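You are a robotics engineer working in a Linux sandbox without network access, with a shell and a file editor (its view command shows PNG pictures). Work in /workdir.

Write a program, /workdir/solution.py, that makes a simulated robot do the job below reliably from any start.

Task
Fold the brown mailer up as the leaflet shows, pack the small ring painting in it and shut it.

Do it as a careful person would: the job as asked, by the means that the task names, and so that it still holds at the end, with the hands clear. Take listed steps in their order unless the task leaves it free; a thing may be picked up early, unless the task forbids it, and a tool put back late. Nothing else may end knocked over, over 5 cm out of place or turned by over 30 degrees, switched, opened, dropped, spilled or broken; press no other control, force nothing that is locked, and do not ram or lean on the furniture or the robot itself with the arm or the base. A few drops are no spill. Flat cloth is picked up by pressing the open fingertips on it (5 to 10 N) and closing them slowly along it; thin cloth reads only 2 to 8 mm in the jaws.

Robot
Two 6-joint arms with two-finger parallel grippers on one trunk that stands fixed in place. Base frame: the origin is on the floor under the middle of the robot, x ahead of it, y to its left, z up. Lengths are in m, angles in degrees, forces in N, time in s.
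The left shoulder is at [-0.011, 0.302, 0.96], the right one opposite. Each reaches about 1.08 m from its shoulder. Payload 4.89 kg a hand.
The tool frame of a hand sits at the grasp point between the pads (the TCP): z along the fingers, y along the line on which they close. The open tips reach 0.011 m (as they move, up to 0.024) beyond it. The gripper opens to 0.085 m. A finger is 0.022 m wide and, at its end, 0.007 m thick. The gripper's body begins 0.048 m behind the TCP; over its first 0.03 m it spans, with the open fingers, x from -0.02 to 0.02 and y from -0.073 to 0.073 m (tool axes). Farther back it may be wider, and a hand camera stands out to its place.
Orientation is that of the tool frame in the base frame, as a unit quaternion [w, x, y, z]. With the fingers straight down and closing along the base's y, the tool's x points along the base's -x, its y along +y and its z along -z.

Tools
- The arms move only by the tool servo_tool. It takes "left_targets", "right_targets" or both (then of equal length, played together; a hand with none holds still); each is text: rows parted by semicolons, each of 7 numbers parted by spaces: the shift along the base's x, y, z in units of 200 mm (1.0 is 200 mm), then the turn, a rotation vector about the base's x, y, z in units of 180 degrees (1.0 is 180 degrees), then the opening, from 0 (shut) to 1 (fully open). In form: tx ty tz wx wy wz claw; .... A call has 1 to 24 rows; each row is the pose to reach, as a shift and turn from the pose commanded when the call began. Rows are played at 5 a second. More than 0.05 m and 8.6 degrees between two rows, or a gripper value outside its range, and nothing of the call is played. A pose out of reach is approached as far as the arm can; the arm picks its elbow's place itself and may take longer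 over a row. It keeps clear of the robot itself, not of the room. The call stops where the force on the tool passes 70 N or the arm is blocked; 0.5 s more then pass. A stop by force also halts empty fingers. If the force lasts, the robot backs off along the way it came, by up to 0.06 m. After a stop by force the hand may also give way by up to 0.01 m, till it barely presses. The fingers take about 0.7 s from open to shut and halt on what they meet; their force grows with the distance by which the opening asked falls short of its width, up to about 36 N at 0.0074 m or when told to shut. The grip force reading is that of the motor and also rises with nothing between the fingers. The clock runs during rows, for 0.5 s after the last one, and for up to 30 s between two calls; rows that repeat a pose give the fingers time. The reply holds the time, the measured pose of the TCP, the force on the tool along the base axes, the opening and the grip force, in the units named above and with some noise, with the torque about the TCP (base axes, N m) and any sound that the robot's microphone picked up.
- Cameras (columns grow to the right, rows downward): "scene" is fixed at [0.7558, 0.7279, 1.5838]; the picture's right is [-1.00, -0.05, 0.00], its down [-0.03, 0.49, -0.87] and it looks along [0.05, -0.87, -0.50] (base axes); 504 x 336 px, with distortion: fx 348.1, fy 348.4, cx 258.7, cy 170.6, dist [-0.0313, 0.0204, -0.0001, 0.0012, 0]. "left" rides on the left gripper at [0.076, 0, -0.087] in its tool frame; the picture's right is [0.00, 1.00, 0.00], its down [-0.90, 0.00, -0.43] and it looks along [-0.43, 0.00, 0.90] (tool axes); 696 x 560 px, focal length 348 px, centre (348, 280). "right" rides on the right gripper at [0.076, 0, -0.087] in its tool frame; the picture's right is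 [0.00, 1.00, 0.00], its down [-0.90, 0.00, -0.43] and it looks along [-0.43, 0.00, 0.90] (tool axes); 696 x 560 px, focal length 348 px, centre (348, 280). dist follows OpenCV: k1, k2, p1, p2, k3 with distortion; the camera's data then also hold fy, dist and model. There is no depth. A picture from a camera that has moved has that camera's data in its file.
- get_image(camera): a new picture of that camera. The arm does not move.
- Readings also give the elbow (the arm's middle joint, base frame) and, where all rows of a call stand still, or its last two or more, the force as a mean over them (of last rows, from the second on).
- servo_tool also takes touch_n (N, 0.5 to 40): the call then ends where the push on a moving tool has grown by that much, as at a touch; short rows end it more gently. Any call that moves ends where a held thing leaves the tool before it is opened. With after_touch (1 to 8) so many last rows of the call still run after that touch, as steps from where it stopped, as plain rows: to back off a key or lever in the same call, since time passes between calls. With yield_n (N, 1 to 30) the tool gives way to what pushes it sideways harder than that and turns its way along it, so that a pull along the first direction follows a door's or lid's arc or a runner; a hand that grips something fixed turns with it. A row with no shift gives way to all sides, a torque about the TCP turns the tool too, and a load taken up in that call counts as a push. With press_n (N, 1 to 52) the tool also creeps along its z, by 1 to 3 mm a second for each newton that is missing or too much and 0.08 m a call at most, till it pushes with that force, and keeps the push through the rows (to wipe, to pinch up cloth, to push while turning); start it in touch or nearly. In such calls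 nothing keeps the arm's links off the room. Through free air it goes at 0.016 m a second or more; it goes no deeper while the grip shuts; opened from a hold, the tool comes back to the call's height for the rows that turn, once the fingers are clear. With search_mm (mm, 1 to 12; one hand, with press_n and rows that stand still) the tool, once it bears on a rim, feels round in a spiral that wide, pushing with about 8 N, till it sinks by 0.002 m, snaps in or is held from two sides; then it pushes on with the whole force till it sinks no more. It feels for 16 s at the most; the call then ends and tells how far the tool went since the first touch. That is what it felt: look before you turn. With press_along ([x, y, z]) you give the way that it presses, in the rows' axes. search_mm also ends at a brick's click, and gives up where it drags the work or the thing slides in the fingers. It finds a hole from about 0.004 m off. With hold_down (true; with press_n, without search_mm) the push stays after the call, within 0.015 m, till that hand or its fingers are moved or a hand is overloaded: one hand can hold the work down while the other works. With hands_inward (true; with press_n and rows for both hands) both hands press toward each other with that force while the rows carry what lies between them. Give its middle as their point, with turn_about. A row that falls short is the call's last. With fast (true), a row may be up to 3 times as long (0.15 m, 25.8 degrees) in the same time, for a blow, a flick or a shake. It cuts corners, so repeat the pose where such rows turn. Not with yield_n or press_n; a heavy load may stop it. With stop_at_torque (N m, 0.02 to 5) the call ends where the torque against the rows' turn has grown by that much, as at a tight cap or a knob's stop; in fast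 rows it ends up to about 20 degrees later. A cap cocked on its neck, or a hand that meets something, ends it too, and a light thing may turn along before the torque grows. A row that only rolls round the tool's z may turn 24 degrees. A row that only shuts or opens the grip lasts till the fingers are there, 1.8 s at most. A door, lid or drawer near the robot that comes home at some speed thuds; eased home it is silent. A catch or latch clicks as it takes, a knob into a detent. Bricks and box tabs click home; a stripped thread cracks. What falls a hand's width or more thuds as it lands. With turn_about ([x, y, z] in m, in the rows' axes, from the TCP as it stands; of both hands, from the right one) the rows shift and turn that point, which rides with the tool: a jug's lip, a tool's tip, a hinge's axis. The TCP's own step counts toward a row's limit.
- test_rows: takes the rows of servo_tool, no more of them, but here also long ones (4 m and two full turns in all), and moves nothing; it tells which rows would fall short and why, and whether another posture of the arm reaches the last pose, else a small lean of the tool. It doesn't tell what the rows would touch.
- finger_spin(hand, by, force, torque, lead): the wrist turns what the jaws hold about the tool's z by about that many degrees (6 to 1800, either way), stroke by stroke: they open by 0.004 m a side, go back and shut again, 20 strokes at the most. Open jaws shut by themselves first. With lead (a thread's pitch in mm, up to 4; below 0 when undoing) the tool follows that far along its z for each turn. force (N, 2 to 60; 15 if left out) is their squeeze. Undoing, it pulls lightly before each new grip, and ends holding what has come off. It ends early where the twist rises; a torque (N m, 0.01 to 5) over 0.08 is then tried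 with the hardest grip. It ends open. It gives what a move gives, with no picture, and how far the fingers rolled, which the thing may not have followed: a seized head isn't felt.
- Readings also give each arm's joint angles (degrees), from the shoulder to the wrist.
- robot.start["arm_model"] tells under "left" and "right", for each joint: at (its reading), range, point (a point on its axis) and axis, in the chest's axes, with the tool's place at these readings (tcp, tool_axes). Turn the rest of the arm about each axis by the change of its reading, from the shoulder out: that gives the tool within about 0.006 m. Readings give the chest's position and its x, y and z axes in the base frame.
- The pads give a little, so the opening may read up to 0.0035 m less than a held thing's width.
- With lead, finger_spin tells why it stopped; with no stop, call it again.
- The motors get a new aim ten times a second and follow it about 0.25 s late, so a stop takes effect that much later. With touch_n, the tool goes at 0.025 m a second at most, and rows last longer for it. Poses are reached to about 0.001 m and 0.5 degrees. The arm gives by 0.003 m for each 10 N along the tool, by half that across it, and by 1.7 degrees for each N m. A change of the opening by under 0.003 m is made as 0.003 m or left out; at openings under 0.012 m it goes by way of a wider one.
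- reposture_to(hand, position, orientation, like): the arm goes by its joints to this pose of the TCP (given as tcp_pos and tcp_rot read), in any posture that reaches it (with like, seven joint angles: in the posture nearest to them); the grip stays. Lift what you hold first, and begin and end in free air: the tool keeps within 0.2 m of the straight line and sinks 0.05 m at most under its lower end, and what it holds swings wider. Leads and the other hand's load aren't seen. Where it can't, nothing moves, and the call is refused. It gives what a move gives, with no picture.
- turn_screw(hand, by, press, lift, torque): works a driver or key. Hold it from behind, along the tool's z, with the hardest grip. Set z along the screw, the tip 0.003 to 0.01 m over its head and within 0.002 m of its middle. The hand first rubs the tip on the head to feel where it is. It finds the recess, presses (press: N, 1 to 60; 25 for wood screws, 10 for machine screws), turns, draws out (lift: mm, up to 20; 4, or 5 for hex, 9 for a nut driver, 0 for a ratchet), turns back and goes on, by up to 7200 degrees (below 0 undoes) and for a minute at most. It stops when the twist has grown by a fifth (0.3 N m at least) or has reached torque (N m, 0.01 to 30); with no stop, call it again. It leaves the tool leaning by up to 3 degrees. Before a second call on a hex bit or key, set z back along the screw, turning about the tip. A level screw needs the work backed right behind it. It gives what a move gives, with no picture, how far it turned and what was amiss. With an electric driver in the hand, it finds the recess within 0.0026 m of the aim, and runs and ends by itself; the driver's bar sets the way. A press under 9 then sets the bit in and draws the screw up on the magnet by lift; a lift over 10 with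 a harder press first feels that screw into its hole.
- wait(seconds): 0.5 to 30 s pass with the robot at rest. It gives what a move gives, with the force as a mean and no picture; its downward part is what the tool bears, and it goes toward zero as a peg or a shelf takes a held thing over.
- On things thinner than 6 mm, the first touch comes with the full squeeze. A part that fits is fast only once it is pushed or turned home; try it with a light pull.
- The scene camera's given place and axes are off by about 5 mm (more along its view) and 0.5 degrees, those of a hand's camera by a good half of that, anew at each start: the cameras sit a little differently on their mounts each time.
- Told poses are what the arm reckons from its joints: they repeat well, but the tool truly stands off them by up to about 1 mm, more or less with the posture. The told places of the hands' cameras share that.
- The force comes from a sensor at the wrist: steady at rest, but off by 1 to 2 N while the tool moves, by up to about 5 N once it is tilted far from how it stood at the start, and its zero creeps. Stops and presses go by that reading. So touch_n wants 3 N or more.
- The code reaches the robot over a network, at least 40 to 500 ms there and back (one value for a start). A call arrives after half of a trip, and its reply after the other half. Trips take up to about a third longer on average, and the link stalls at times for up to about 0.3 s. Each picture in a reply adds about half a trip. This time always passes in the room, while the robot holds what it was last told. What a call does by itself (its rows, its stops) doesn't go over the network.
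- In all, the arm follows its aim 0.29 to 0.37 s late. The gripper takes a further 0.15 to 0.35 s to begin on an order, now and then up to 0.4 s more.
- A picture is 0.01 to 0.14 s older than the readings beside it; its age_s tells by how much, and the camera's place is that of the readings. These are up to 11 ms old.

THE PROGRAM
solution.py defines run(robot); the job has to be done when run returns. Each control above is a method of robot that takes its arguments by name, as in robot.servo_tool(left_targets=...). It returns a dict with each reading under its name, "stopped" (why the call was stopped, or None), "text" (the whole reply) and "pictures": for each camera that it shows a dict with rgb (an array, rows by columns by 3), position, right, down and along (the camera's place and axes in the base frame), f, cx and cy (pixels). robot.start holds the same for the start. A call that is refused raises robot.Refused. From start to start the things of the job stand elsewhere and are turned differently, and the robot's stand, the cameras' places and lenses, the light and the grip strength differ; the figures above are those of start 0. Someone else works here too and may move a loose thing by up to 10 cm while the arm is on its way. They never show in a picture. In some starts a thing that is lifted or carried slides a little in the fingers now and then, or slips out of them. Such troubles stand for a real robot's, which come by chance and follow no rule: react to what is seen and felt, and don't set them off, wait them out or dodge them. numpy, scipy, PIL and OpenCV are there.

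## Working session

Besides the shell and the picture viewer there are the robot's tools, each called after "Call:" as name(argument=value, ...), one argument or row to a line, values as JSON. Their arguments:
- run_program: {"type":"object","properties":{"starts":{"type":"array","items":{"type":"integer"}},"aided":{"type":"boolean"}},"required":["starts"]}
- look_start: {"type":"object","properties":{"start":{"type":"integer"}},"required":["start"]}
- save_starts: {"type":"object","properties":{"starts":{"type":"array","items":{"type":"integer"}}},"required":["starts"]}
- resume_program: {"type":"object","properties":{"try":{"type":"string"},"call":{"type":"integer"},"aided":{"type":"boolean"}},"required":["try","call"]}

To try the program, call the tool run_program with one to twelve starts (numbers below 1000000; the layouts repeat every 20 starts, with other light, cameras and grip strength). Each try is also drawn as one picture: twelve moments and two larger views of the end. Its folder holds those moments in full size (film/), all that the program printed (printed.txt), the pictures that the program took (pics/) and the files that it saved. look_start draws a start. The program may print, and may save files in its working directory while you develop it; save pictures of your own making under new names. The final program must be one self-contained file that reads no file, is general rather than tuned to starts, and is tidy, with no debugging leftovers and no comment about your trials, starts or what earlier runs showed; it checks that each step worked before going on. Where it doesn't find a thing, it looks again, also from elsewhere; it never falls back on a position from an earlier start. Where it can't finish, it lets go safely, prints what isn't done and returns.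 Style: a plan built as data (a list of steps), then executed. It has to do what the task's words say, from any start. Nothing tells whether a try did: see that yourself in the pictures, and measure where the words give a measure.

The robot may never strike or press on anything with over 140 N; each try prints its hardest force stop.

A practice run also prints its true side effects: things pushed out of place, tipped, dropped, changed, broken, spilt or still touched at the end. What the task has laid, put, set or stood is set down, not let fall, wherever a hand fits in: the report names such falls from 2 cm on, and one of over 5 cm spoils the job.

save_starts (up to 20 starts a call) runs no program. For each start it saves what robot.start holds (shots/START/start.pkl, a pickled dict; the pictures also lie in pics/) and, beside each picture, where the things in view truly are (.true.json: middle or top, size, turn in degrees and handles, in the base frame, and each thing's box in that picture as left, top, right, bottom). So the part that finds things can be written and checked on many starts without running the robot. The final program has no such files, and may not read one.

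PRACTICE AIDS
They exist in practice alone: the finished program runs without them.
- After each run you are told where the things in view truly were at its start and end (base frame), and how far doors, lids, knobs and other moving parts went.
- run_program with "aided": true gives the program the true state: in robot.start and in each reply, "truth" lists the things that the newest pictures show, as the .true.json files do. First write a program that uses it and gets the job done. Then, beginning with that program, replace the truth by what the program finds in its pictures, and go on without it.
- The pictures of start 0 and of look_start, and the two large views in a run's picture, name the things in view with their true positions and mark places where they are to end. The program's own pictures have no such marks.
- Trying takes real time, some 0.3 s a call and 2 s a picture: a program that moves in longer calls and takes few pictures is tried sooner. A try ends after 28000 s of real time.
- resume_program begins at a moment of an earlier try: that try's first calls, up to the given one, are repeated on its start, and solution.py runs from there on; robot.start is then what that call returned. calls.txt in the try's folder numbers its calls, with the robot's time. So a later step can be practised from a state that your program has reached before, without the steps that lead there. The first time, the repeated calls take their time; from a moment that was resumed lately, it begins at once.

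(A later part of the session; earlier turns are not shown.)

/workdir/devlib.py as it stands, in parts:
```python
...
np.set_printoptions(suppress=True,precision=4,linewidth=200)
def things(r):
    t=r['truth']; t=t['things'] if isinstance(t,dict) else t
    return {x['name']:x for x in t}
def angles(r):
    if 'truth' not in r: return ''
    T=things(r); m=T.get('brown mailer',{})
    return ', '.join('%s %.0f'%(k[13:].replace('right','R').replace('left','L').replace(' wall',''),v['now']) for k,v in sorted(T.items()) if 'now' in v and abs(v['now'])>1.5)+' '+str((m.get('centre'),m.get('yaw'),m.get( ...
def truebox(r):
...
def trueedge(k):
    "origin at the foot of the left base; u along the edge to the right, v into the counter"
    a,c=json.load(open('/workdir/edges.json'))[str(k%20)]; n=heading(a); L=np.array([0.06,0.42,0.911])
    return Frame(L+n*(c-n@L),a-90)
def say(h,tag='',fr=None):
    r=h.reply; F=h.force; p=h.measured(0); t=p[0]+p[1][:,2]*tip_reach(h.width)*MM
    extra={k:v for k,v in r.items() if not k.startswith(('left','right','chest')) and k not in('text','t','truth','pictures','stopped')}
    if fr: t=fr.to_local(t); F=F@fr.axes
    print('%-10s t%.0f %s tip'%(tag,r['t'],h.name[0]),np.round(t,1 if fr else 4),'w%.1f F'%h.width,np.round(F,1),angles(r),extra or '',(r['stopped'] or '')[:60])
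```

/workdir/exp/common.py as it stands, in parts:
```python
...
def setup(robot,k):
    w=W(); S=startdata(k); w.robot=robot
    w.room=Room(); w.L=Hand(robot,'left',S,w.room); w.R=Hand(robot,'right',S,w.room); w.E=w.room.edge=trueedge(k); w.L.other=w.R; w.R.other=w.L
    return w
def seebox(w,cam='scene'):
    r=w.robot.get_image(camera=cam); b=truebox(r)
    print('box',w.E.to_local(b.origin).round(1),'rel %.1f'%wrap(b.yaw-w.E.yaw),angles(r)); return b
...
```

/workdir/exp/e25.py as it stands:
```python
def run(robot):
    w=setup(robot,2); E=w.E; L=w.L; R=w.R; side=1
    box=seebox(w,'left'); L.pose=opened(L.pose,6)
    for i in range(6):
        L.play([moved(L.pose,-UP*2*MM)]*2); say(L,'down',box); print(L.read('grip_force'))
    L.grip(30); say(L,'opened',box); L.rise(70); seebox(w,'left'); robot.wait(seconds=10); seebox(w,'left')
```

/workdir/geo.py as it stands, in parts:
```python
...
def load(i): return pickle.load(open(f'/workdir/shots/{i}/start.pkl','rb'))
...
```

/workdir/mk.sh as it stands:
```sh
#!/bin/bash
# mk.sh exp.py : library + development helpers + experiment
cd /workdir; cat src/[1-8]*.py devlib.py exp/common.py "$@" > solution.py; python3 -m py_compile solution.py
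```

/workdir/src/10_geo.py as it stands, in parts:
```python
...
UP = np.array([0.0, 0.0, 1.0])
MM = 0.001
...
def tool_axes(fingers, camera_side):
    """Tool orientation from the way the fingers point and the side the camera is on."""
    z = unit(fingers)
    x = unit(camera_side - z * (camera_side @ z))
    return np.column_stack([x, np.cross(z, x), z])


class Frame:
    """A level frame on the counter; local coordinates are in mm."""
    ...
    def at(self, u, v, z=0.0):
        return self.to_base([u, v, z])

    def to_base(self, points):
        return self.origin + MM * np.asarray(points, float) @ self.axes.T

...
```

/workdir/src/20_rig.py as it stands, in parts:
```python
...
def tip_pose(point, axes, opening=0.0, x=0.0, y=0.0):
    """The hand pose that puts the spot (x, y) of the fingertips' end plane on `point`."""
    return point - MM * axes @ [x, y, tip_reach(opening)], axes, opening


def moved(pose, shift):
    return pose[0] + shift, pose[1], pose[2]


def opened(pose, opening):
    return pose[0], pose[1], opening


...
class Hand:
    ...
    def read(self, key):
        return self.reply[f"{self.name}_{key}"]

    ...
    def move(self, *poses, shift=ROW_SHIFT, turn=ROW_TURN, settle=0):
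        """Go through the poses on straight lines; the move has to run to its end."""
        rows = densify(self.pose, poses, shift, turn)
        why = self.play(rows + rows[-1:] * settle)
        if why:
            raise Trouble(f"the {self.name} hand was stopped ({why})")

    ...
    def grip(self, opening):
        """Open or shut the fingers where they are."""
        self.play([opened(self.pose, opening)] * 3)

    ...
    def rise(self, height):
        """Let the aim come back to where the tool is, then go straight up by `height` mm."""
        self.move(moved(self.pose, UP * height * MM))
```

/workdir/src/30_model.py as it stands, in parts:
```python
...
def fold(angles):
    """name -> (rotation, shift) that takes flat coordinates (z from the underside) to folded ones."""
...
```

```bash
cd /workdir; tail -6 runs/034_start2/calls.txt; cat > exp/e24.py <<'E'
def run(robot):
    w=setup(robot,2); E=w.E; L=w.L; R=w.R; side=1
    box=seebox(w,'left'); L.pose=opened(L.pose,0)
    P=lambda z: tip_pose(box.at(89,-8,z),tool_axes(-UP,-box.v),0)
    L.grip(0); say(L,'shut',box); L.move(P(80),P(66),settle=2); say(L,'above',box)
    for z in (62,60,59,58.5,58,57,56,54,52,50,48,46):
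        L.move(P(z),settle=1); say(L,'press %.1f'%z,box)
        if 'click' in L.reply['text'] or 'sound' in L.reply['text']: print(L.reply['text'][:300])
    L.rise(30); seebox(w,'left')
E
./mk.sh exp/e24.py; sed -i "s/abs(v\['now'\])>1.5)/abs(v['now'])>1.5 and (not ONLY or ONLY[0] in k))/; s/^def things/ONLY=[]\ndef things/" devlib.py; sed -i 's/    w=setup(robot,2);/    ONLY.append("right"); w=setup(robot,2);/' exp/e24.py; ./mk.sh exp/e24.py
```

```text
99 199.1 s servo_tool
100 201.9 s servo_tool
101 203.2 s servo_tool
102 203.5 s get_image
103 214.4 s wait
104 214.6 s get_image
```

Call:
resume_program(
  try="034_start2",
  call=102,
  aided=true,
)

```text
start 2: the program ran to its end; ended at 225 s after 17 calls; force stops 0; side effects: art box left front ear is still touched; art box left back ear is still touched; art box lid is still touched; picture: runs/035_start2/film.png
truly, at the start (base frame, m): brown mailer middle [0.745, -0.301, 0.913], turned -132.0 degrees; small ring painting middle [0.99, -0.064, 0.967], turned -8.0 degrees; brown mailer inside top [0.748, -0.304, 0.914], turned -132.0 degrees; brown mailer right front ear middle [0.602, -0.329, 0.913], turned to -0.0 degrees (shut 90.0, open 0.0); brown mailer right inner wall middle [0.625, -0.434, 0.913], turned to 0.0 degrees (shut 90.0, open 0.0); brown mailer right wall top middle [0.645, -0.412, 0.913], turned to -0.0 degrees (shut 90.0, open 0.0); brown mailer right outer wall middle [0.665, -0.39, 0.913], turned to -0.0 degrees (shut 90.0, open 0.0)
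truly, at the end (base frame, m): brown mailer middle [0.688, -0.221, 0.912], turned 137.0 degrees; brown mailer inside top [0.685, -0.224, 0.914], turned 137.0 degrees; brown mailer right wall top middle [0.622, -0.159, 0.967], turned to 71.9 degrees (shut 90.0, open 0.0); brown mailer left front ear middle [0.774, -0.255, 0.937], turned to 97.5 degrees (shut 90.0, open 0.0); brown mailer left back ear middle [0.723, -0.303, 0.938], turned to 106.8 degrees (shut 90.0, open 0.0); brown mailer right inner wall middle [0.624, -0.162, 0.942], turned to 107.0 degrees (shut 90.0, open 0.0); brown mailer right outer wall middle [0.619, -0.157, 0.939], turned to 89.7 degrees (shut 90.0, open 0.0); brown mailer left outer wall middle [0.775, -0.303, 0.913], turned to 0.8 degrees (shut 90.0, open 0.0); brown mailer right front ear middle [0.645, -0.135, 0.937], turned to 89.6 degrees (shut 90.0, open 0.0); brown mailer right back ear middle [0.598, -0.185, 0.938], turned to 89.6 degrees (shut 90.0, open 0.0); brown mailer right lid wing middle [0.563, -0.206, 1.026], turned to 0.3 degrees (shut 90.0, open 0.0); brown mailer left wall top middle [0.797, -0.323, 0.913], turned to 0.5 degrees (shut 90.0, open 0.0); brown mailer left lid wing middle [0.71, -0.345, 1.026], turned to 0.0 degrees (shut 90.0, open 0.0); brown mailer front wall middle [0.729, -0.177, 0.939], turned to 91.6 degrees (shut 90.0, open 0.0); brown mailer back wall middle [0.646, -0.266, 0.939], turned to 90.2 degrees (shut 90.0, open 0.0); brown mailer left inner wall middle [0.818, -0.344, 0.914], turned to 0.1 degrees (shut 90.0, open 0.0)
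truly, parts that move: brown mailer right front ear turns from 90 (shut) to 0 (open) degrees: -0 at the start, -0 to 89.6 on the way, 89.6 at the end; brown mailer right inner wall turns from 90 (shut) to 0 (open) degrees: 0 at the start, 0 to 110 on the way, 107 at the end; brown mailer right wall top turns from 90 (shut) to 0 (open) degrees: -0 at the start, -0 to 72.1 on the way, 71.9 at the end; brown mailer right outer wall turns from 90 (shut) to 0 (open) degrees: -0 at the start, -0 to 90 on the way, 89.7 at the end; brown mailer right back ear turns from 90 (shut) to 0 (open) degrees: 89.5 at the start, 89.5 to 89.6 on the way, 89.6 at the end; brown mailer left front ear turns from 90 (shut) to 0 (open) degrees: 98.1 at the start, 97.5 to 98.1 on the way, 97.5 at the end; brown mailer left back ear turns from 90 (shut) to 0 (open) degrees: 107.3 at the start, 106.8 to 107.3 on the way, 106.8 at the end; brown mailer left outer wall turns from 90 (shut) to 0 (open) degrees: 0.8 at the start, 0.8 to 0.8 on the way, 0.8 at the end
box [ 1.4 95.   0. ] rel -87.6 R back ear 90, R inner 108, R outer 90, R top 70 ([0.688, -0.221, 0.912], 137.0, 0)
shut       t206 l tip [89.9 -9.4 74.1] w0.0 F [-0.4  0.3  0.4] R back ear 90, R inner 108, R outer 90, R top 70 ([0.688, -0.221, 0.913], 137.0, 0)  
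above      t208 l tip [88.7 -8.3 66.4] w0.0 F [-0.5 -0.1  0.6] R back ear 90, R inner 108, R outer 90, R top 70 ([0.688, -0.221, 0.912], 137.0, 0)  
press 62.0 t209 l tip [89.1 -8.2 62.5] w0.0 F [-0.6 -0.   0.7] R back ear 90, R inner 108, R outer 90, R top 70 ([0.688, -0.221, 0.912], 137.0, 0)  
press 60.0 t210 l tip [88.3 -7.5 60.7] w0.0 F [-0.6  0.4  0.9] R back ear 90, R inner 108, R outer 90, R top 70 ([0.688, -0.221, 0.912], 137.0, 0)  
press 59.0 t212 l tip [88.4 -8.2 60. ] w0.0 F [-0.3  0.3  1. ] R back ear 90, R inner 108, R outer 90, R top 70 ([0.688, -0.221, 0.913], 137.0, 0)  
press 58.5 t213 l tip [88.8 -8.1 59.5] w0.0 F [-0.5  0.4  1.1] R back ear 90, R inner 108, R outer 90, R top 70 ([0.688, -0.221, 0.912], 137.0, 0)  
press 58.0 t214 l tip [88.6 -7.4 58.6] w0.0 F [-0.1  0.5  1.4] R back ear 90, R inner 108, R outer 90, R top 70 ([0.688, -0.221, 0.912], 137.0, 0)  
press 57.0 t216 l tip [88.7 -7.9 58.4] w0.0 F [-0.7  0.3  3.2] R back ear 90, R inner 108, R outer 90, R top 70 ([0.688, -0.221, 0.912], 137.0, 0)  
press 56.0 t217 l tip [88.6 -7.9 58.3] w0.0 F [ 0.8 -0.9  4.9] R back ear 90, R inner 108, R outer 90, R top 70 ([0.688, -0.221, 0.912], 137.0, 0)  
press 54.0 t218 l tip [88.5 -7.8 58. ] w0.0 F [-0.6  0.1  7.8] R back ear 90, R inner 108, R outer 90, R top 71 ([0.688, -0.221, 0.912], 137.0, 0)  
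press 52.0 t219 l tip [88.6 -7.8 57.9] w0.0 F [ 0.1  0.1 11.2] R back ear 90, R inner 108, R outer 90, R top 71 ([0.688, -0.221, 0.912], 137.0, 0)  
press 50.0 t221 l tip [88.7 -8.  57.8] w0.0 F [-0.1  0.4 14.8] R back ear 90, R inner 108, R outer 90, R top 71 ([0.688, -0.221, 0.912], 137.0, 0)  
press 48.0 t222 l tip [88.7 -8.  57.7] w0.0 F [ 0.6  0.  17.2] R back ear 90, R inner 107, R outer 90, R top 72 ([0.688, -0.221, 0.912], 137.0, 0)  
press 46.0 t223 l tip [88.7 -8.  57.7] w0.0 F [ 0.6  0.1 20.1] R back ear 90, R inner 107, R outer 90, R top 72 ([0.688, -0.221, 0.912], 137.0, 0)  
box [ 1.5 94.8  0. ] rel -87.5 R back ear 90, R inner 107, R outer 90, R top 72 ([0.688, -0.221, 0.912], 137.0, 0)
```

```bash
cd /workdir; cat > exp/e26.py <<'E'
def run(robot):
    ONLY.append("right"); w=setup(robot,2); E=w.E; L=w.L; R=w.R; side=1
    box=seebox(w,'left'); L.pose=opened(L.pose,0)
    L.rise(20)
    P=lambda u,v,z,l: tip_pose(box.at(u,v,z),tool_axes(-UP-l*box.v,-box.v),0)
    L.move(P(55,20,80,0),P(55,30,20,0.0)); seebox(w,'left')
    L.move(P(55,-15,15,0.25)); seebox(w,'left')
E
./mk.sh exp/e26.py; tail -3 runs/035_start2/calls.txt
```

```text
117 223.4 s servo_tool
118 224.5 s servo_tool
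119 224.7 s get_image
```

Call:
resume_program(
  try="035_start2",
  call=118,
  aided=true,
)

```text
start 2: the program crashed; ended at 229 s after 5 calls; force stops 0; side effects: art box left front ear is still touched; art box lid is still touched; art box left back ear is still touched; art box left dust is still touched; picture: runs/036_start2/film.png
truly, at the start (base frame, m): brown mailer middle [0.745, -0.301, 0.913], turned -132.0 degrees; small ring painting middle [0.99, -0.064, 0.967], turned -8.0 degrees; brown mailer inside top [0.748, -0.304, 0.914], turned -132.0 degrees; brown mailer right front ear middle [0.602, -0.329, 0.913], turned to -0.0 degrees (shut 90.0, open 0.0); brown mailer right inner wall middle [0.625, -0.434, 0.913], turned to 0.0 degrees (shut 90.0, open 0.0); brown mailer right wall top middle [0.645, -0.412, 0.913], turned to -0.0 degrees (shut 90.0, open 0.0); brown mailer right outer wall middle [0.665, -0.39, 0.913], turned to -0.0 degrees (shut 90.0, open 0.0)
truly, at the end (base frame, m): brown mailer middle [0.688, -0.221, 0.912], turned 137.0 degrees; brown mailer inside top [0.685, -0.224, 0.914], turned 137.0 degrees; brown mailer right back ear middle [0.598, -0.184, 0.937], turned to 89.6 degrees (shut 90.0, open 0.0); brown mailer right inner wall middle [0.624, -0.162, 0.942], turned to 107.0 degrees (shut 90.0, open 0.0); brown mailer right wall top middle [0.622, -0.16, 0.967], turned to 71.9 degrees (shut 90.0, open 0.0); brown mailer left front ear middle [0.774, -0.256, 0.937], turned to 96.0 degrees (shut 90.0, open 0.0); brown mailer right outer wall middle [0.619, -0.157, 0.939], turned to 89.7 degrees (shut 90.0, open 0.0); brown mailer left back ear middle [0.724, -0.303, 0.937],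 turned to 105.3 degrees (shut 90.0, open 0.0); brown mailer back wall middle [0.646, -0.266, 0.939], turned to 90.6 degrees (shut 90.0, open 0.0); brown mailer right front ear middle [0.645, -0.135, 0.937], turned to 89.6 degrees (shut 90.0, open 0.0); brown mailer left outer wall middle [0.775, -0.303, 0.913], turned to 0.8 degrees (shut 90.0, open 0.0); brown mailer left wall top middle [0.797, -0.323, 0.913], turned to 0.5 degrees (shut 90.0, open 0.0); brown mailer left lid wing middle [0.708, -0.348, 1.025], turned to 0.0 degrees (shut 90.0, open 0.0); brown mailer right lid wing middle [0.56, -0.209, 1.025], turned to 0.3 degrees (shut 90.0, open 0.0); brown mailer lid middle [0.634, -0.278, 1.023], turned to -17.4 degrees (shut 90.0, open 0.0); brown mailer front wall middle [0.729, -0.177, 0.939], turned to 91.7 degrees (shut 90.0, open 0.0)
truly, parts that move: brown mailer right front ear turns from 90 (shut) to 0 (open) degrees: -0 at the start, -0 to 89.6 on the way, 89.6 at the end; brown mailer right inner wall turns from 90 (shut) to 0 (open) degrees: 0 at the start, 0 to 108.4 on the way, 107 at the end; brown mailer right wall top turns from 90 (shut) to 0 (open) degrees: -0 at the start, -0 to 72.1 on the way, 71.9 at the end; brown mailer right outer wall turns from 90 (shut) to 0 (open) degrees: -0 at the start, -0 to 89.8 on the way, 89.7 at the end; brown mailer left front ear turns from 90 (shut) to 0 (open) degrees: 97.9 at the start, 96 to 97.9 on the way, 96 at the end; brown mailer left back ear turns from 90 (shut) to 0 (open) degrees: 107 at the start, 105.3 to 107 on the way, 105.3 at the end; brown mailer left outer wall turns from 90 (shut) to 0 (open) degrees: 0.8 at the start, 0.8 to 0.8 on the way, 0.8 at the end; brown mailer right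 back ear turns from 90 (shut) to 0 (open) degrees: 89.6 at the start, 89.5 to 89.6 on the way, 89.6 at the end
box [ 1.5 94.8  0. ] rel -87.5 R back ear 90, R front ear 90, R inner 107, R outer 90, R top 72 ([0.688, -0.221, 0.912], 137.0, 0)
box [ 1.5 94.8  0. ] rel -87.5 R back ear 90, R front ear 90, R inner 107, R outer 90, R top 72 ([0.688, -0.221, 0.912], 137.0, 0)
Traceback (most recent call last):
  File "solution.py", line 535, in run
    L.move(P(55,-15,15,0.25)); seebox(w,'left')
    ~~~~~~^^^^^^^^^^^^^^^^^^^
  File "solution.py", line 257, in move
    raise Trouble(f"the {self.name} hand was stopped ({why})")
<run_path>.Trouble: the left hand was stopped (left hand out of reach, approached as far as the arm can: row 1 (row 1: the arm would meet the other arm; short by 0.016 m and 6.0 degrees))
```

```bash
cd /workdir; ls runs/036_start2/pics; cat > ov.py <<'E'
from lib import *
import geo, sys
def loadp(f):
    d=json.load(open(f[:-4]+'.json')); d['rgb']=cv2.imread(f)[:,:,::-1]; return d
def proj(d,P):
    q=(np.asarray(P)-np.array(d['position']))@np.array([d['right'],d['down'],d['along']]).T
    return np.c_[d['cx']+d['f']*q[:,0]/q[:,2],d['cy']+d['f']*q[:,1]/q[:,2]]
E
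f=$(ls runs/036_start2/pics/*_left.png | tail -1); cat ${f%.png}.json; ./py - <<E
import cv2,numpy as np
a=cv2.imread("$f"); g=(255*(a/255.)**0.6).astype(np.uint8)
cv2.imwrite('v/m1.png',np.hstack([cv2.resize(g,None,fx=1.6,fy=1.6),cv2.resize(g[240:464,180:330],None,fx=4,fy=4,interpolation=cv2.INTER_CUBIC)]))
E
```

```text
159_left.json
159_left.png
163_left.json
163_left.png
{"position": [0.6798, -0.1496, 1.0422], "right": [0.7307, -0.6828, 0.0039], "down": [-0.6152, -0.6559, 0.4375], "along": [-0.2962, -0.3222, -0.8992], "f": 347.5, "cx": 348.0, "cy": 280.0, "age_s": 0.07}
```

View /workdir/v/m1.png

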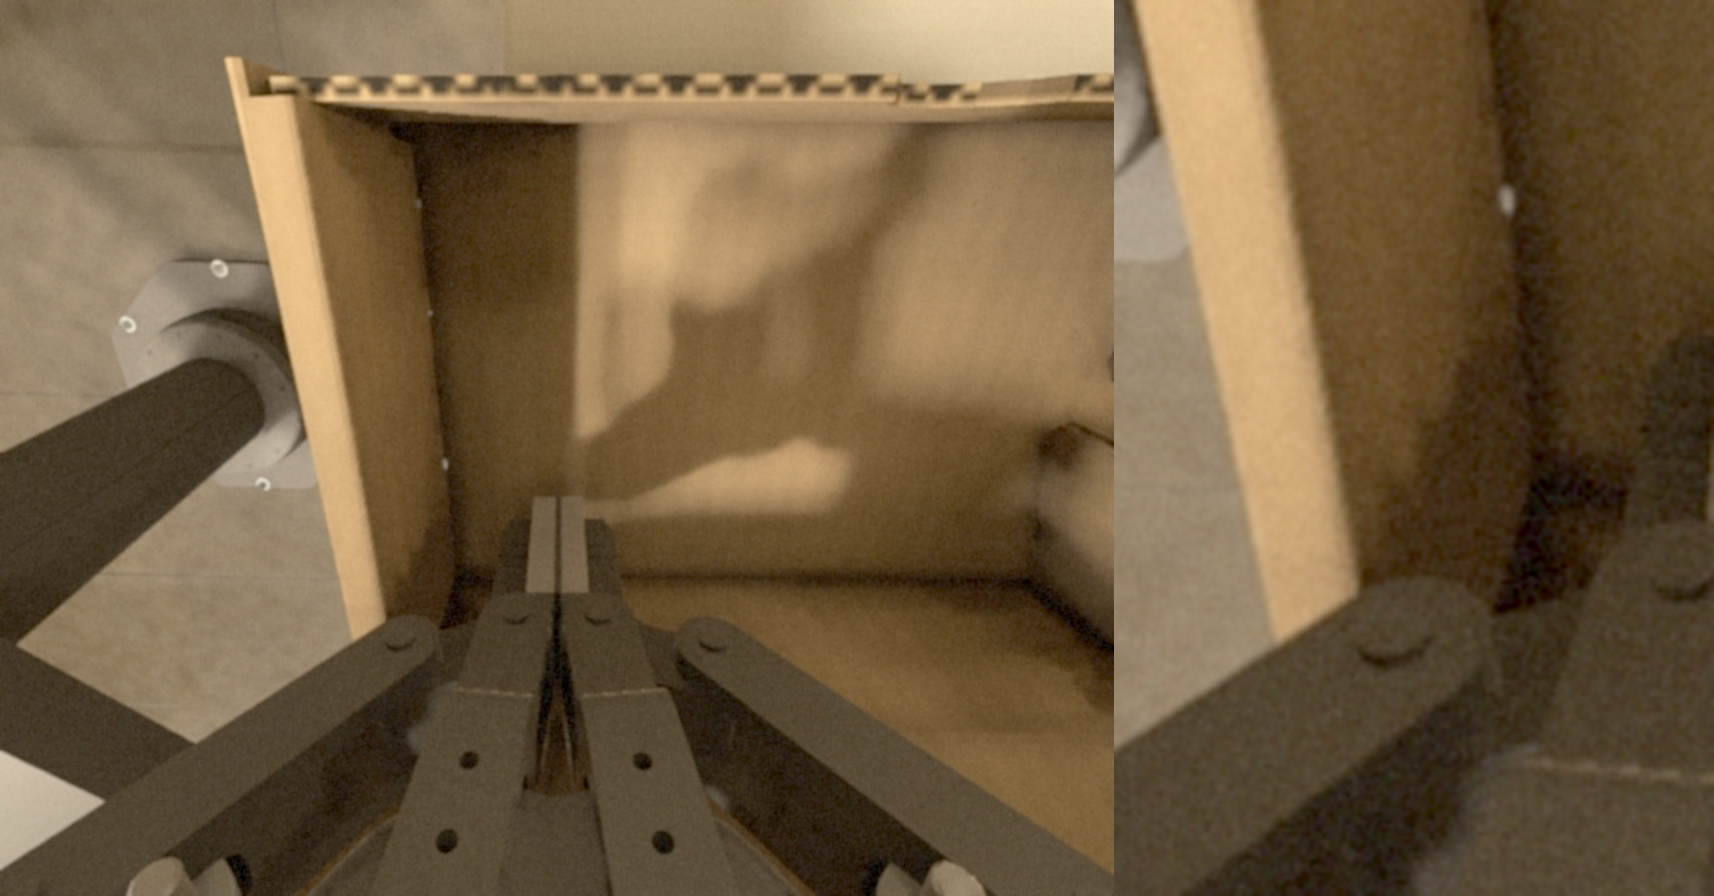

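```bash
cd /workdir; cat > exp/t2.py <<'E'
from ov import *
f='/workdir/runs/036_start2/pics/163_left.png'; d=loadp(f); E=trueedge(2)
box=Frame(E.at(1.5,94.8),E.yaw-87.5)
A={'front':91.6,'back':90.2,('outer',1):89.7,('top',1):71.9,('inner',1):107}
F=fold(A); S=5
g=(255*(d['rgb'][:,:,::-1]/255.)**0.5).astype(np.uint8); g=cv2.resize(g,None,fx=S,fy=S,interpolation=cv2.INTER_CUBIC); g0=g.copy()
def line(P,c):
    p=((proj(d,box.to_base(P))+0.0)*S).astype(np.int32); cv2.polylines(g,[p],True,c,1)
R,t=F['inner',1]
line(np.array([(153.1,-58.7,0),(205,-55.8,0),(205,-44,0),(207.8,-43,0),(207.8,-22,0),(205,-21,0),(205,21,0),(207.8,22,0),(207.8,43,0),(205,44,0),(205,55.8,0),(153.1,58.7,0)])@R.T+t,(0,255,0))
for e in (1,-1): line([(84.7,e*19.8,3),(89.3,e*19.8,3),(89.3,e*45.1,3),(84.7,e*45.1,3)],(255,0,0))
line([(-90,-60,3),(90,-60,3),(90,60,3),(-90,60,3)],(0,0,255))
c=lambda g:g[20*S:220*S,130*S:310*S]
cv2.imwrite('v/m1.png',np.hstack([c(g0),c(g)]))
E
./py exp/t2.py
```

```text
(no output)
```

View /workdir/v/m1.png

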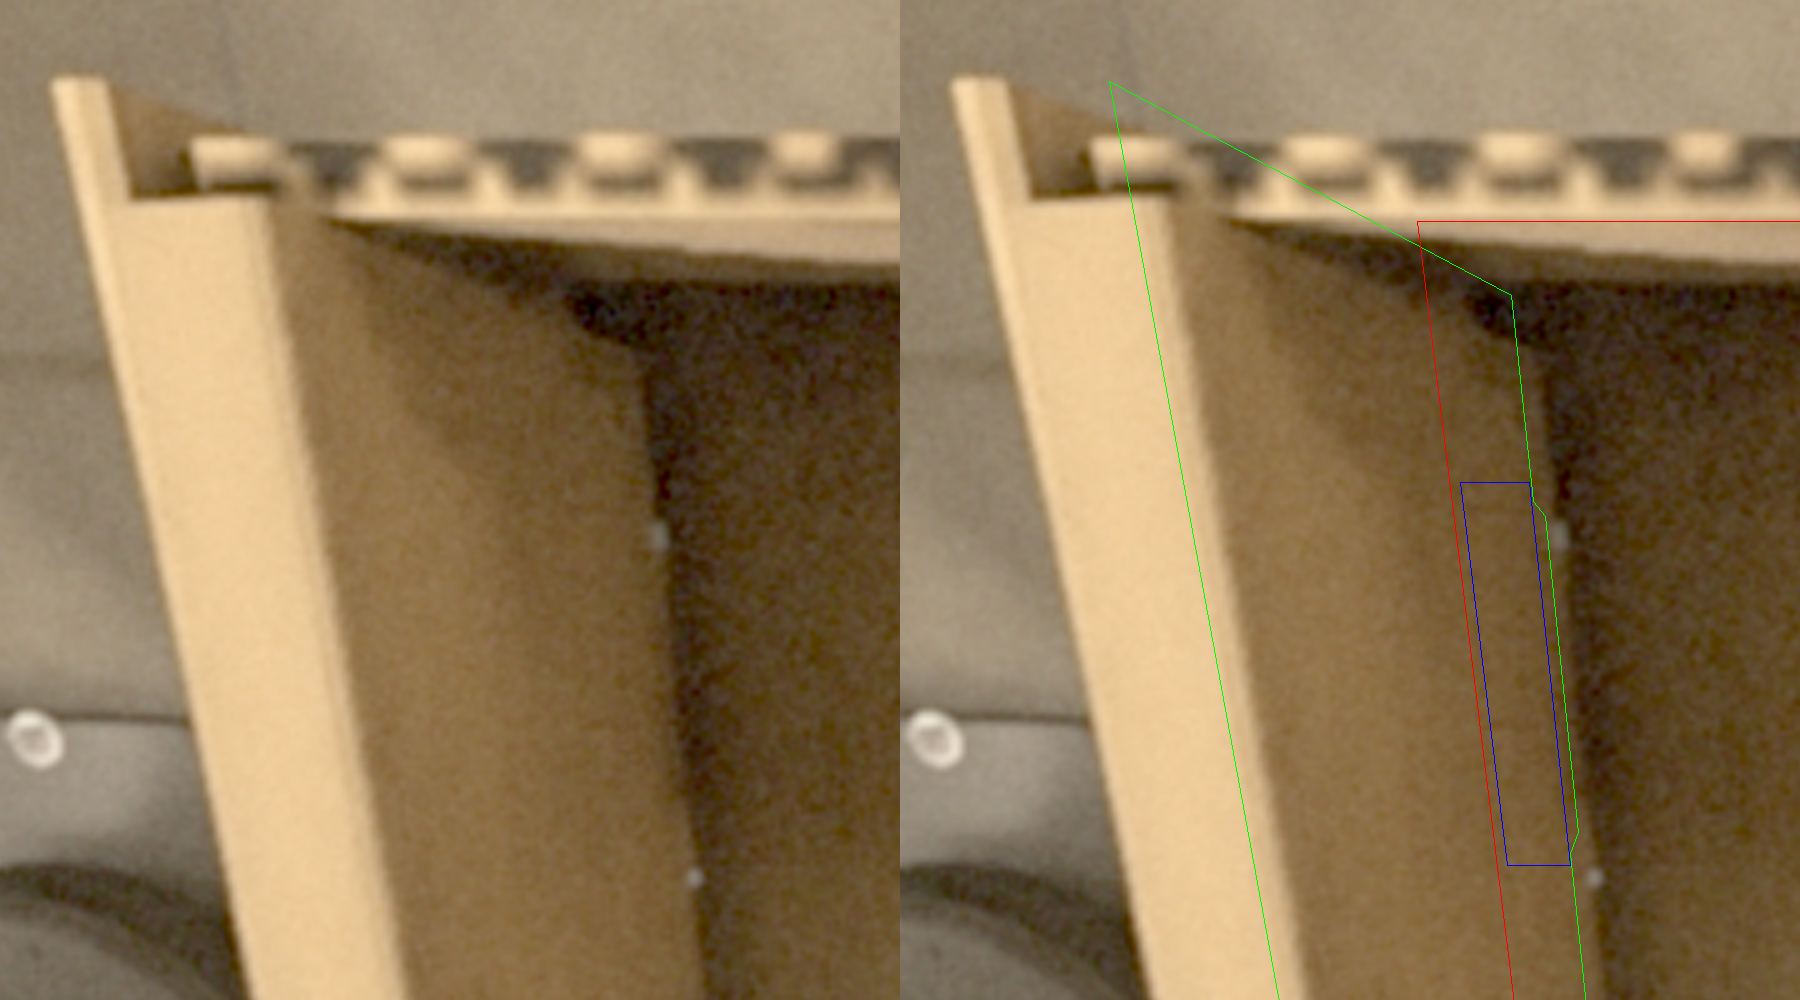

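```bash
cd /workdir; sed -n 103,119p runs/035_start2/calls.txt; sed -i "s/(not ONLY or ONLY\[0\] in k)/(not ONLY or ONLY[0] in k or k.endswith(('front wall','back wall')))/" devlib.py; cat > exp/e27.py <<'E'
def run(robot):
    ONLY.append("right"); w=setup(robot,2); E=w.E; L=w.L; R=w.R; side=1
    box=seebox(w,'left'); L.pose=opened(L.pose,0); R.pose=opened(R.pose,74)
    for i in range(9):
        R.move(opened(moved(R.pose,UP*1.2*MM),min(85,74+3.1*(i//2))),settle=1); say(R,'ease',box); print(box.axes.T@R.read('ft_force'),R.reply['left_ft_force'])
    for i in range(3):
        L.move(moved(L.pose,-UP*2*MM),settle=1); say(L,'press',box)
    R.rise(40); L.rise(40); seebox(w,'left')
E
./mk.sh exp/e27.py
```

```text
103 203.9 s get_image
104 205.9 s servo_tool
105 207.7 s servo_tool
106 209.0 s servo_tool
107 210.3 s servo_tool
108 211.6 s servo_tool
109 212.9 s servo_tool
110 214.2 s servo_tool
111 215.5 s servo_tool
112 216.8 s servo_tool
113 218.1 s servo_tool
114 219.4 s servo_tool
115 220.7 s servo_tool
116 222.1 s servo_tool
117 223.4 s servo_tool
118 224.5 s servo_tool
119 224.7 s get_image
```

Call:
resume_program(
  try="035_start2",
  call=111,
  aided=true,
)

```text
start 2: the program ran to its end; ended at 235 s after 16 calls; force stops 0; side effects: none; picture: runs/037_start2/film.png
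truly, at the start (base frame, m): brown mailer middle [0.745, -0.301, 0.913], turned -132.0 degrees; small ring painting middle [0.99, -0.064, 0.967], turned -8.0 degrees; brown mailer inside top [0.748, -0.304, 0.914], turned -132.0 degrees; brown mailer right front ear middle [0.602, -0.329, 0.913], turned to -0.0 degrees (shut 90.0, open 0.0); brown mailer right inner wall middle [0.625, -0.434, 0.913], turned to 0.0 degrees (shut 90.0, open 0.0); brown mailer right wall top middle [0.645, -0.412, 0.913], turned to -0.0 degrees (shut 90.0, open 0.0); brown mailer right outer wall middle [0.665, -0.39, 0.913], turned to -0.0 degrees (shut 90.0, open 0.0)
truly, at the end (base frame, m): brown mailer middle [0.687, -0.223, 0.912], turned 135.0 degrees; brown mailer inside top [0.685, -0.226, 0.914], turned 135.0 degrees; brown mailer right wall top middle [0.623, -0.16, 0.967], turned to 71.4 degrees (shut 90.0, open 0.0); brown mailer right lid wing middle [0.563, -0.205, 1.027], turned to 0.3 degrees (shut 90.0, open 0.0); brown mailer left lid wing middle [0.708, -0.347, 1.027], turned to 0.0 degrees (shut 90.0, open 0.0); brown mailer right inner wall middle [0.626, -0.163, 0.942], turned to 107.4 degrees (shut 90.0, open 0.0); brown mailer left front ear middle [0.78, -0.266, 0.937], turned to 76.8 degrees (shut 90.0, open 0.0); brown mailer right outer wall middle [0.621, -0.158, 0.939], turned to 89.7 degrees (shut 90.0, open 0.0); brown mailer left back ear middle [0.729, -0.317, 0.94], turned to 77.9 degrees (shut 90.0, open 0.0); brown mailer right front ear middle [0.647, -0.136, 0.937], turned to 89.6 degrees (shut 90.0, open 0.0); brown mailer right back ear middle [0.597, -0.186, 0.94], turned to 89.5 degrees (shut 90.0, open 0.0); brown mailer lid middle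 [0.636, -0.276, 1.025], turned to -1.6 degrees (shut 90.0, open 0.0); brown mailer left outer wall middle [0.773, -0.308, 0.913], turned to 0.6 degrees (shut 90.0, open 0.0); brown mailer front wall middle [0.73, -0.18, 0.939], turned to 91.6 degrees (shut 90.0, open 0.0); brown mailer back wall middle [0.642, -0.269, 0.939], turned to 84.7 degrees (shut 90.0, open 0.0); brown mailer left wall top middle [0.794, -0.329, 0.913], turned to 0.5 degrees (shut 90.0, open 0.0)
truly, parts that move: brown mailer right front ear turns from 90 (shut) to 0 (open) degrees: -0 at the start, -0 to 89.6 on the way, 89.6 at the end; brown mailer right inner wall turns from 90 (shut) to 0 (open) degrees: 0 at the start, 0 to 108.4 on the way, 107.4 at the end; brown mailer right wall top turns from 90 (shut) to 0 (open) degrees: -0 at the start, -0 to 71.6 on the way, 71.4 at the end; brown mailer right outer wall turns from 90 (shut) to 0 (open) degrees: -0 at the start, -0 to 89.8 on the way, 89.7 at the end; brown mailer left front ear turns from 90 (shut) to 0 (open) degrees: 97.9 at the start, 76.8 to 97.9 on the way, 76.8 at the end; brown mailer left back ear turns from 90 (shut) to 0 (open) degrees: 107 at the start, 77.9 to 108.5 on the way, 77.9 at the end; brown mailer left outer wall turns from 90 (shut) to 0 (open) degrees: 0.8 at the start, 0.6 to 0.8 on the way, 0.6 at the end; brown mailer right back ear turns from 90 (shut) to 0 (open) degrees: 89.6 at the start, 89.5 to 89.6 on the way, 89.5 at the end
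.4  0.1 13.2] back 90, front 92, R back ear 90, R front ear 90, R inner 108, R outer 90, R top 70 ([0.688, -0.221, 0.912], 137.0, 0)  
[-0.351   0.0824 13.2   ] [-0.3, -0.1, 3.6]
ease       t220 r tip [-74.5   0.   48.4] w79.9 F [-0.7 -0.3 10.9] back 86, front 92, R back ear 90, R front ear 90, R inner 108, R outer 90, R top 70 ([0.688, -0.221, 0.912], 137.0, 0)  
[-0.7161 -0.2592 10.9   ] [-0.7, -0.3, 3.8]
ease       t222 r tip [-74.4  -0.   48.5] w79.9 F [-1.  -0.2  9.7] back 86, front 92, R back ear 90, R front ear 90, R inner 108, R outer 90, R top 70 ([0.688, -0.221, 0.912], 137.0, 0)  
[-0.9988 -0.2498  9.7   ] [-0.8, -0.4, 3.5]
ease       t223 r tip [-74.4   0.   48.6] w79.5 F [-0.7 -0.1  8.1] back 86, front 92, R back ear 90, R front ear 90, R inner 108, R outer 90, R top 70 ([0.688, -0.221, 0.912], 137.0, 0)  
[-0.7114 -0.1178  8.1   ] [-0.8, 0.0, 3.7]
ease       t224 r tip [-74.4  -0.1  48.9] w79.2 F [-0.6  0.2  5.7] back 86, front 92, R back ear 90, R front ear 90, R inner 108, R outer 90, R top 70 ([0.688, -0.221, 0.912], 137.0, 0)  
[-0.5607  0.1601  5.7   ] [-0.7, -0.2, 3.6]
ease       t226 r tip [-74.2  -0.5  50.4] w84.4 F [-0.3 -0.4  2.3] back 85, front 92, R back ear 90, R front ear 90, R inner 108, R outer 90, R top 70 ([0.687, -0.223, 0.912], 136.0, 0)  
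[-0.2968 -0.4146  2.3   ] [-0.4, -0.5, 3.9]
ease       t227 r tip [-74.2  -0.7  51.1] w84.0 F [-0.7 -0.3  1.6] back 85, front 92, R back ear 90, R front ear 90, R inner 108, R outer 90, R top 70 ([0.687, -0.223, 0.912], 136.0, 0)  
[-0.7161 -0.2592  1.6   ] [0.2, -0.1, 4.2]
ease       t228 r tip [-74.2  -0.9  51.7] w84.0 F [-0.7 -0.3  1.3] back 85, front 92, R back ear 90, R front ear 90, R inner 108, R outer 90, R top 70 ([0.687, -0.223, 0.912], 136.0, 0)  
[-0.7161 -0.2592  1.3   ] [-0.2, -0.4, 4.0]
press      t230 l tip [88.4 -8.2 58.1] w0.0 F [0.  0.3 7.1] back 85, front 92, R back ear 90, R front ear 90, R inner 108, R outer 90, R top 71 ([0.687, -0.223, 0.912], 135.0, 0)  
press      t231 l tip [88.4 -8.1 57.9] w0.0 F [ 1.3  0.4 10.3] back 85, front 92, R back ear 90, R front ear 90, R inner 108, R outer 90, R top 71 ([0.687, -0.223, 0.912], 135.0, 0)  
press      t232 l tip [88.2 -8.2 57.8] w0.0 F [ 1.4  0.4 13.8] back 85, front 92, R back ear 90, R front ear 90, R inner 107, R outer 90, R top 71 ([0.687, -0.223, 0.912], 135.0, 0)  
box [ 3.6 96.1  0. ] rel -89.3 back 85, front 92, R back ear 90, R front ear 90, R inner 107, R outer 90, R top 71 ([0.687, -0.223, 0.912], 135.0, 0)
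```

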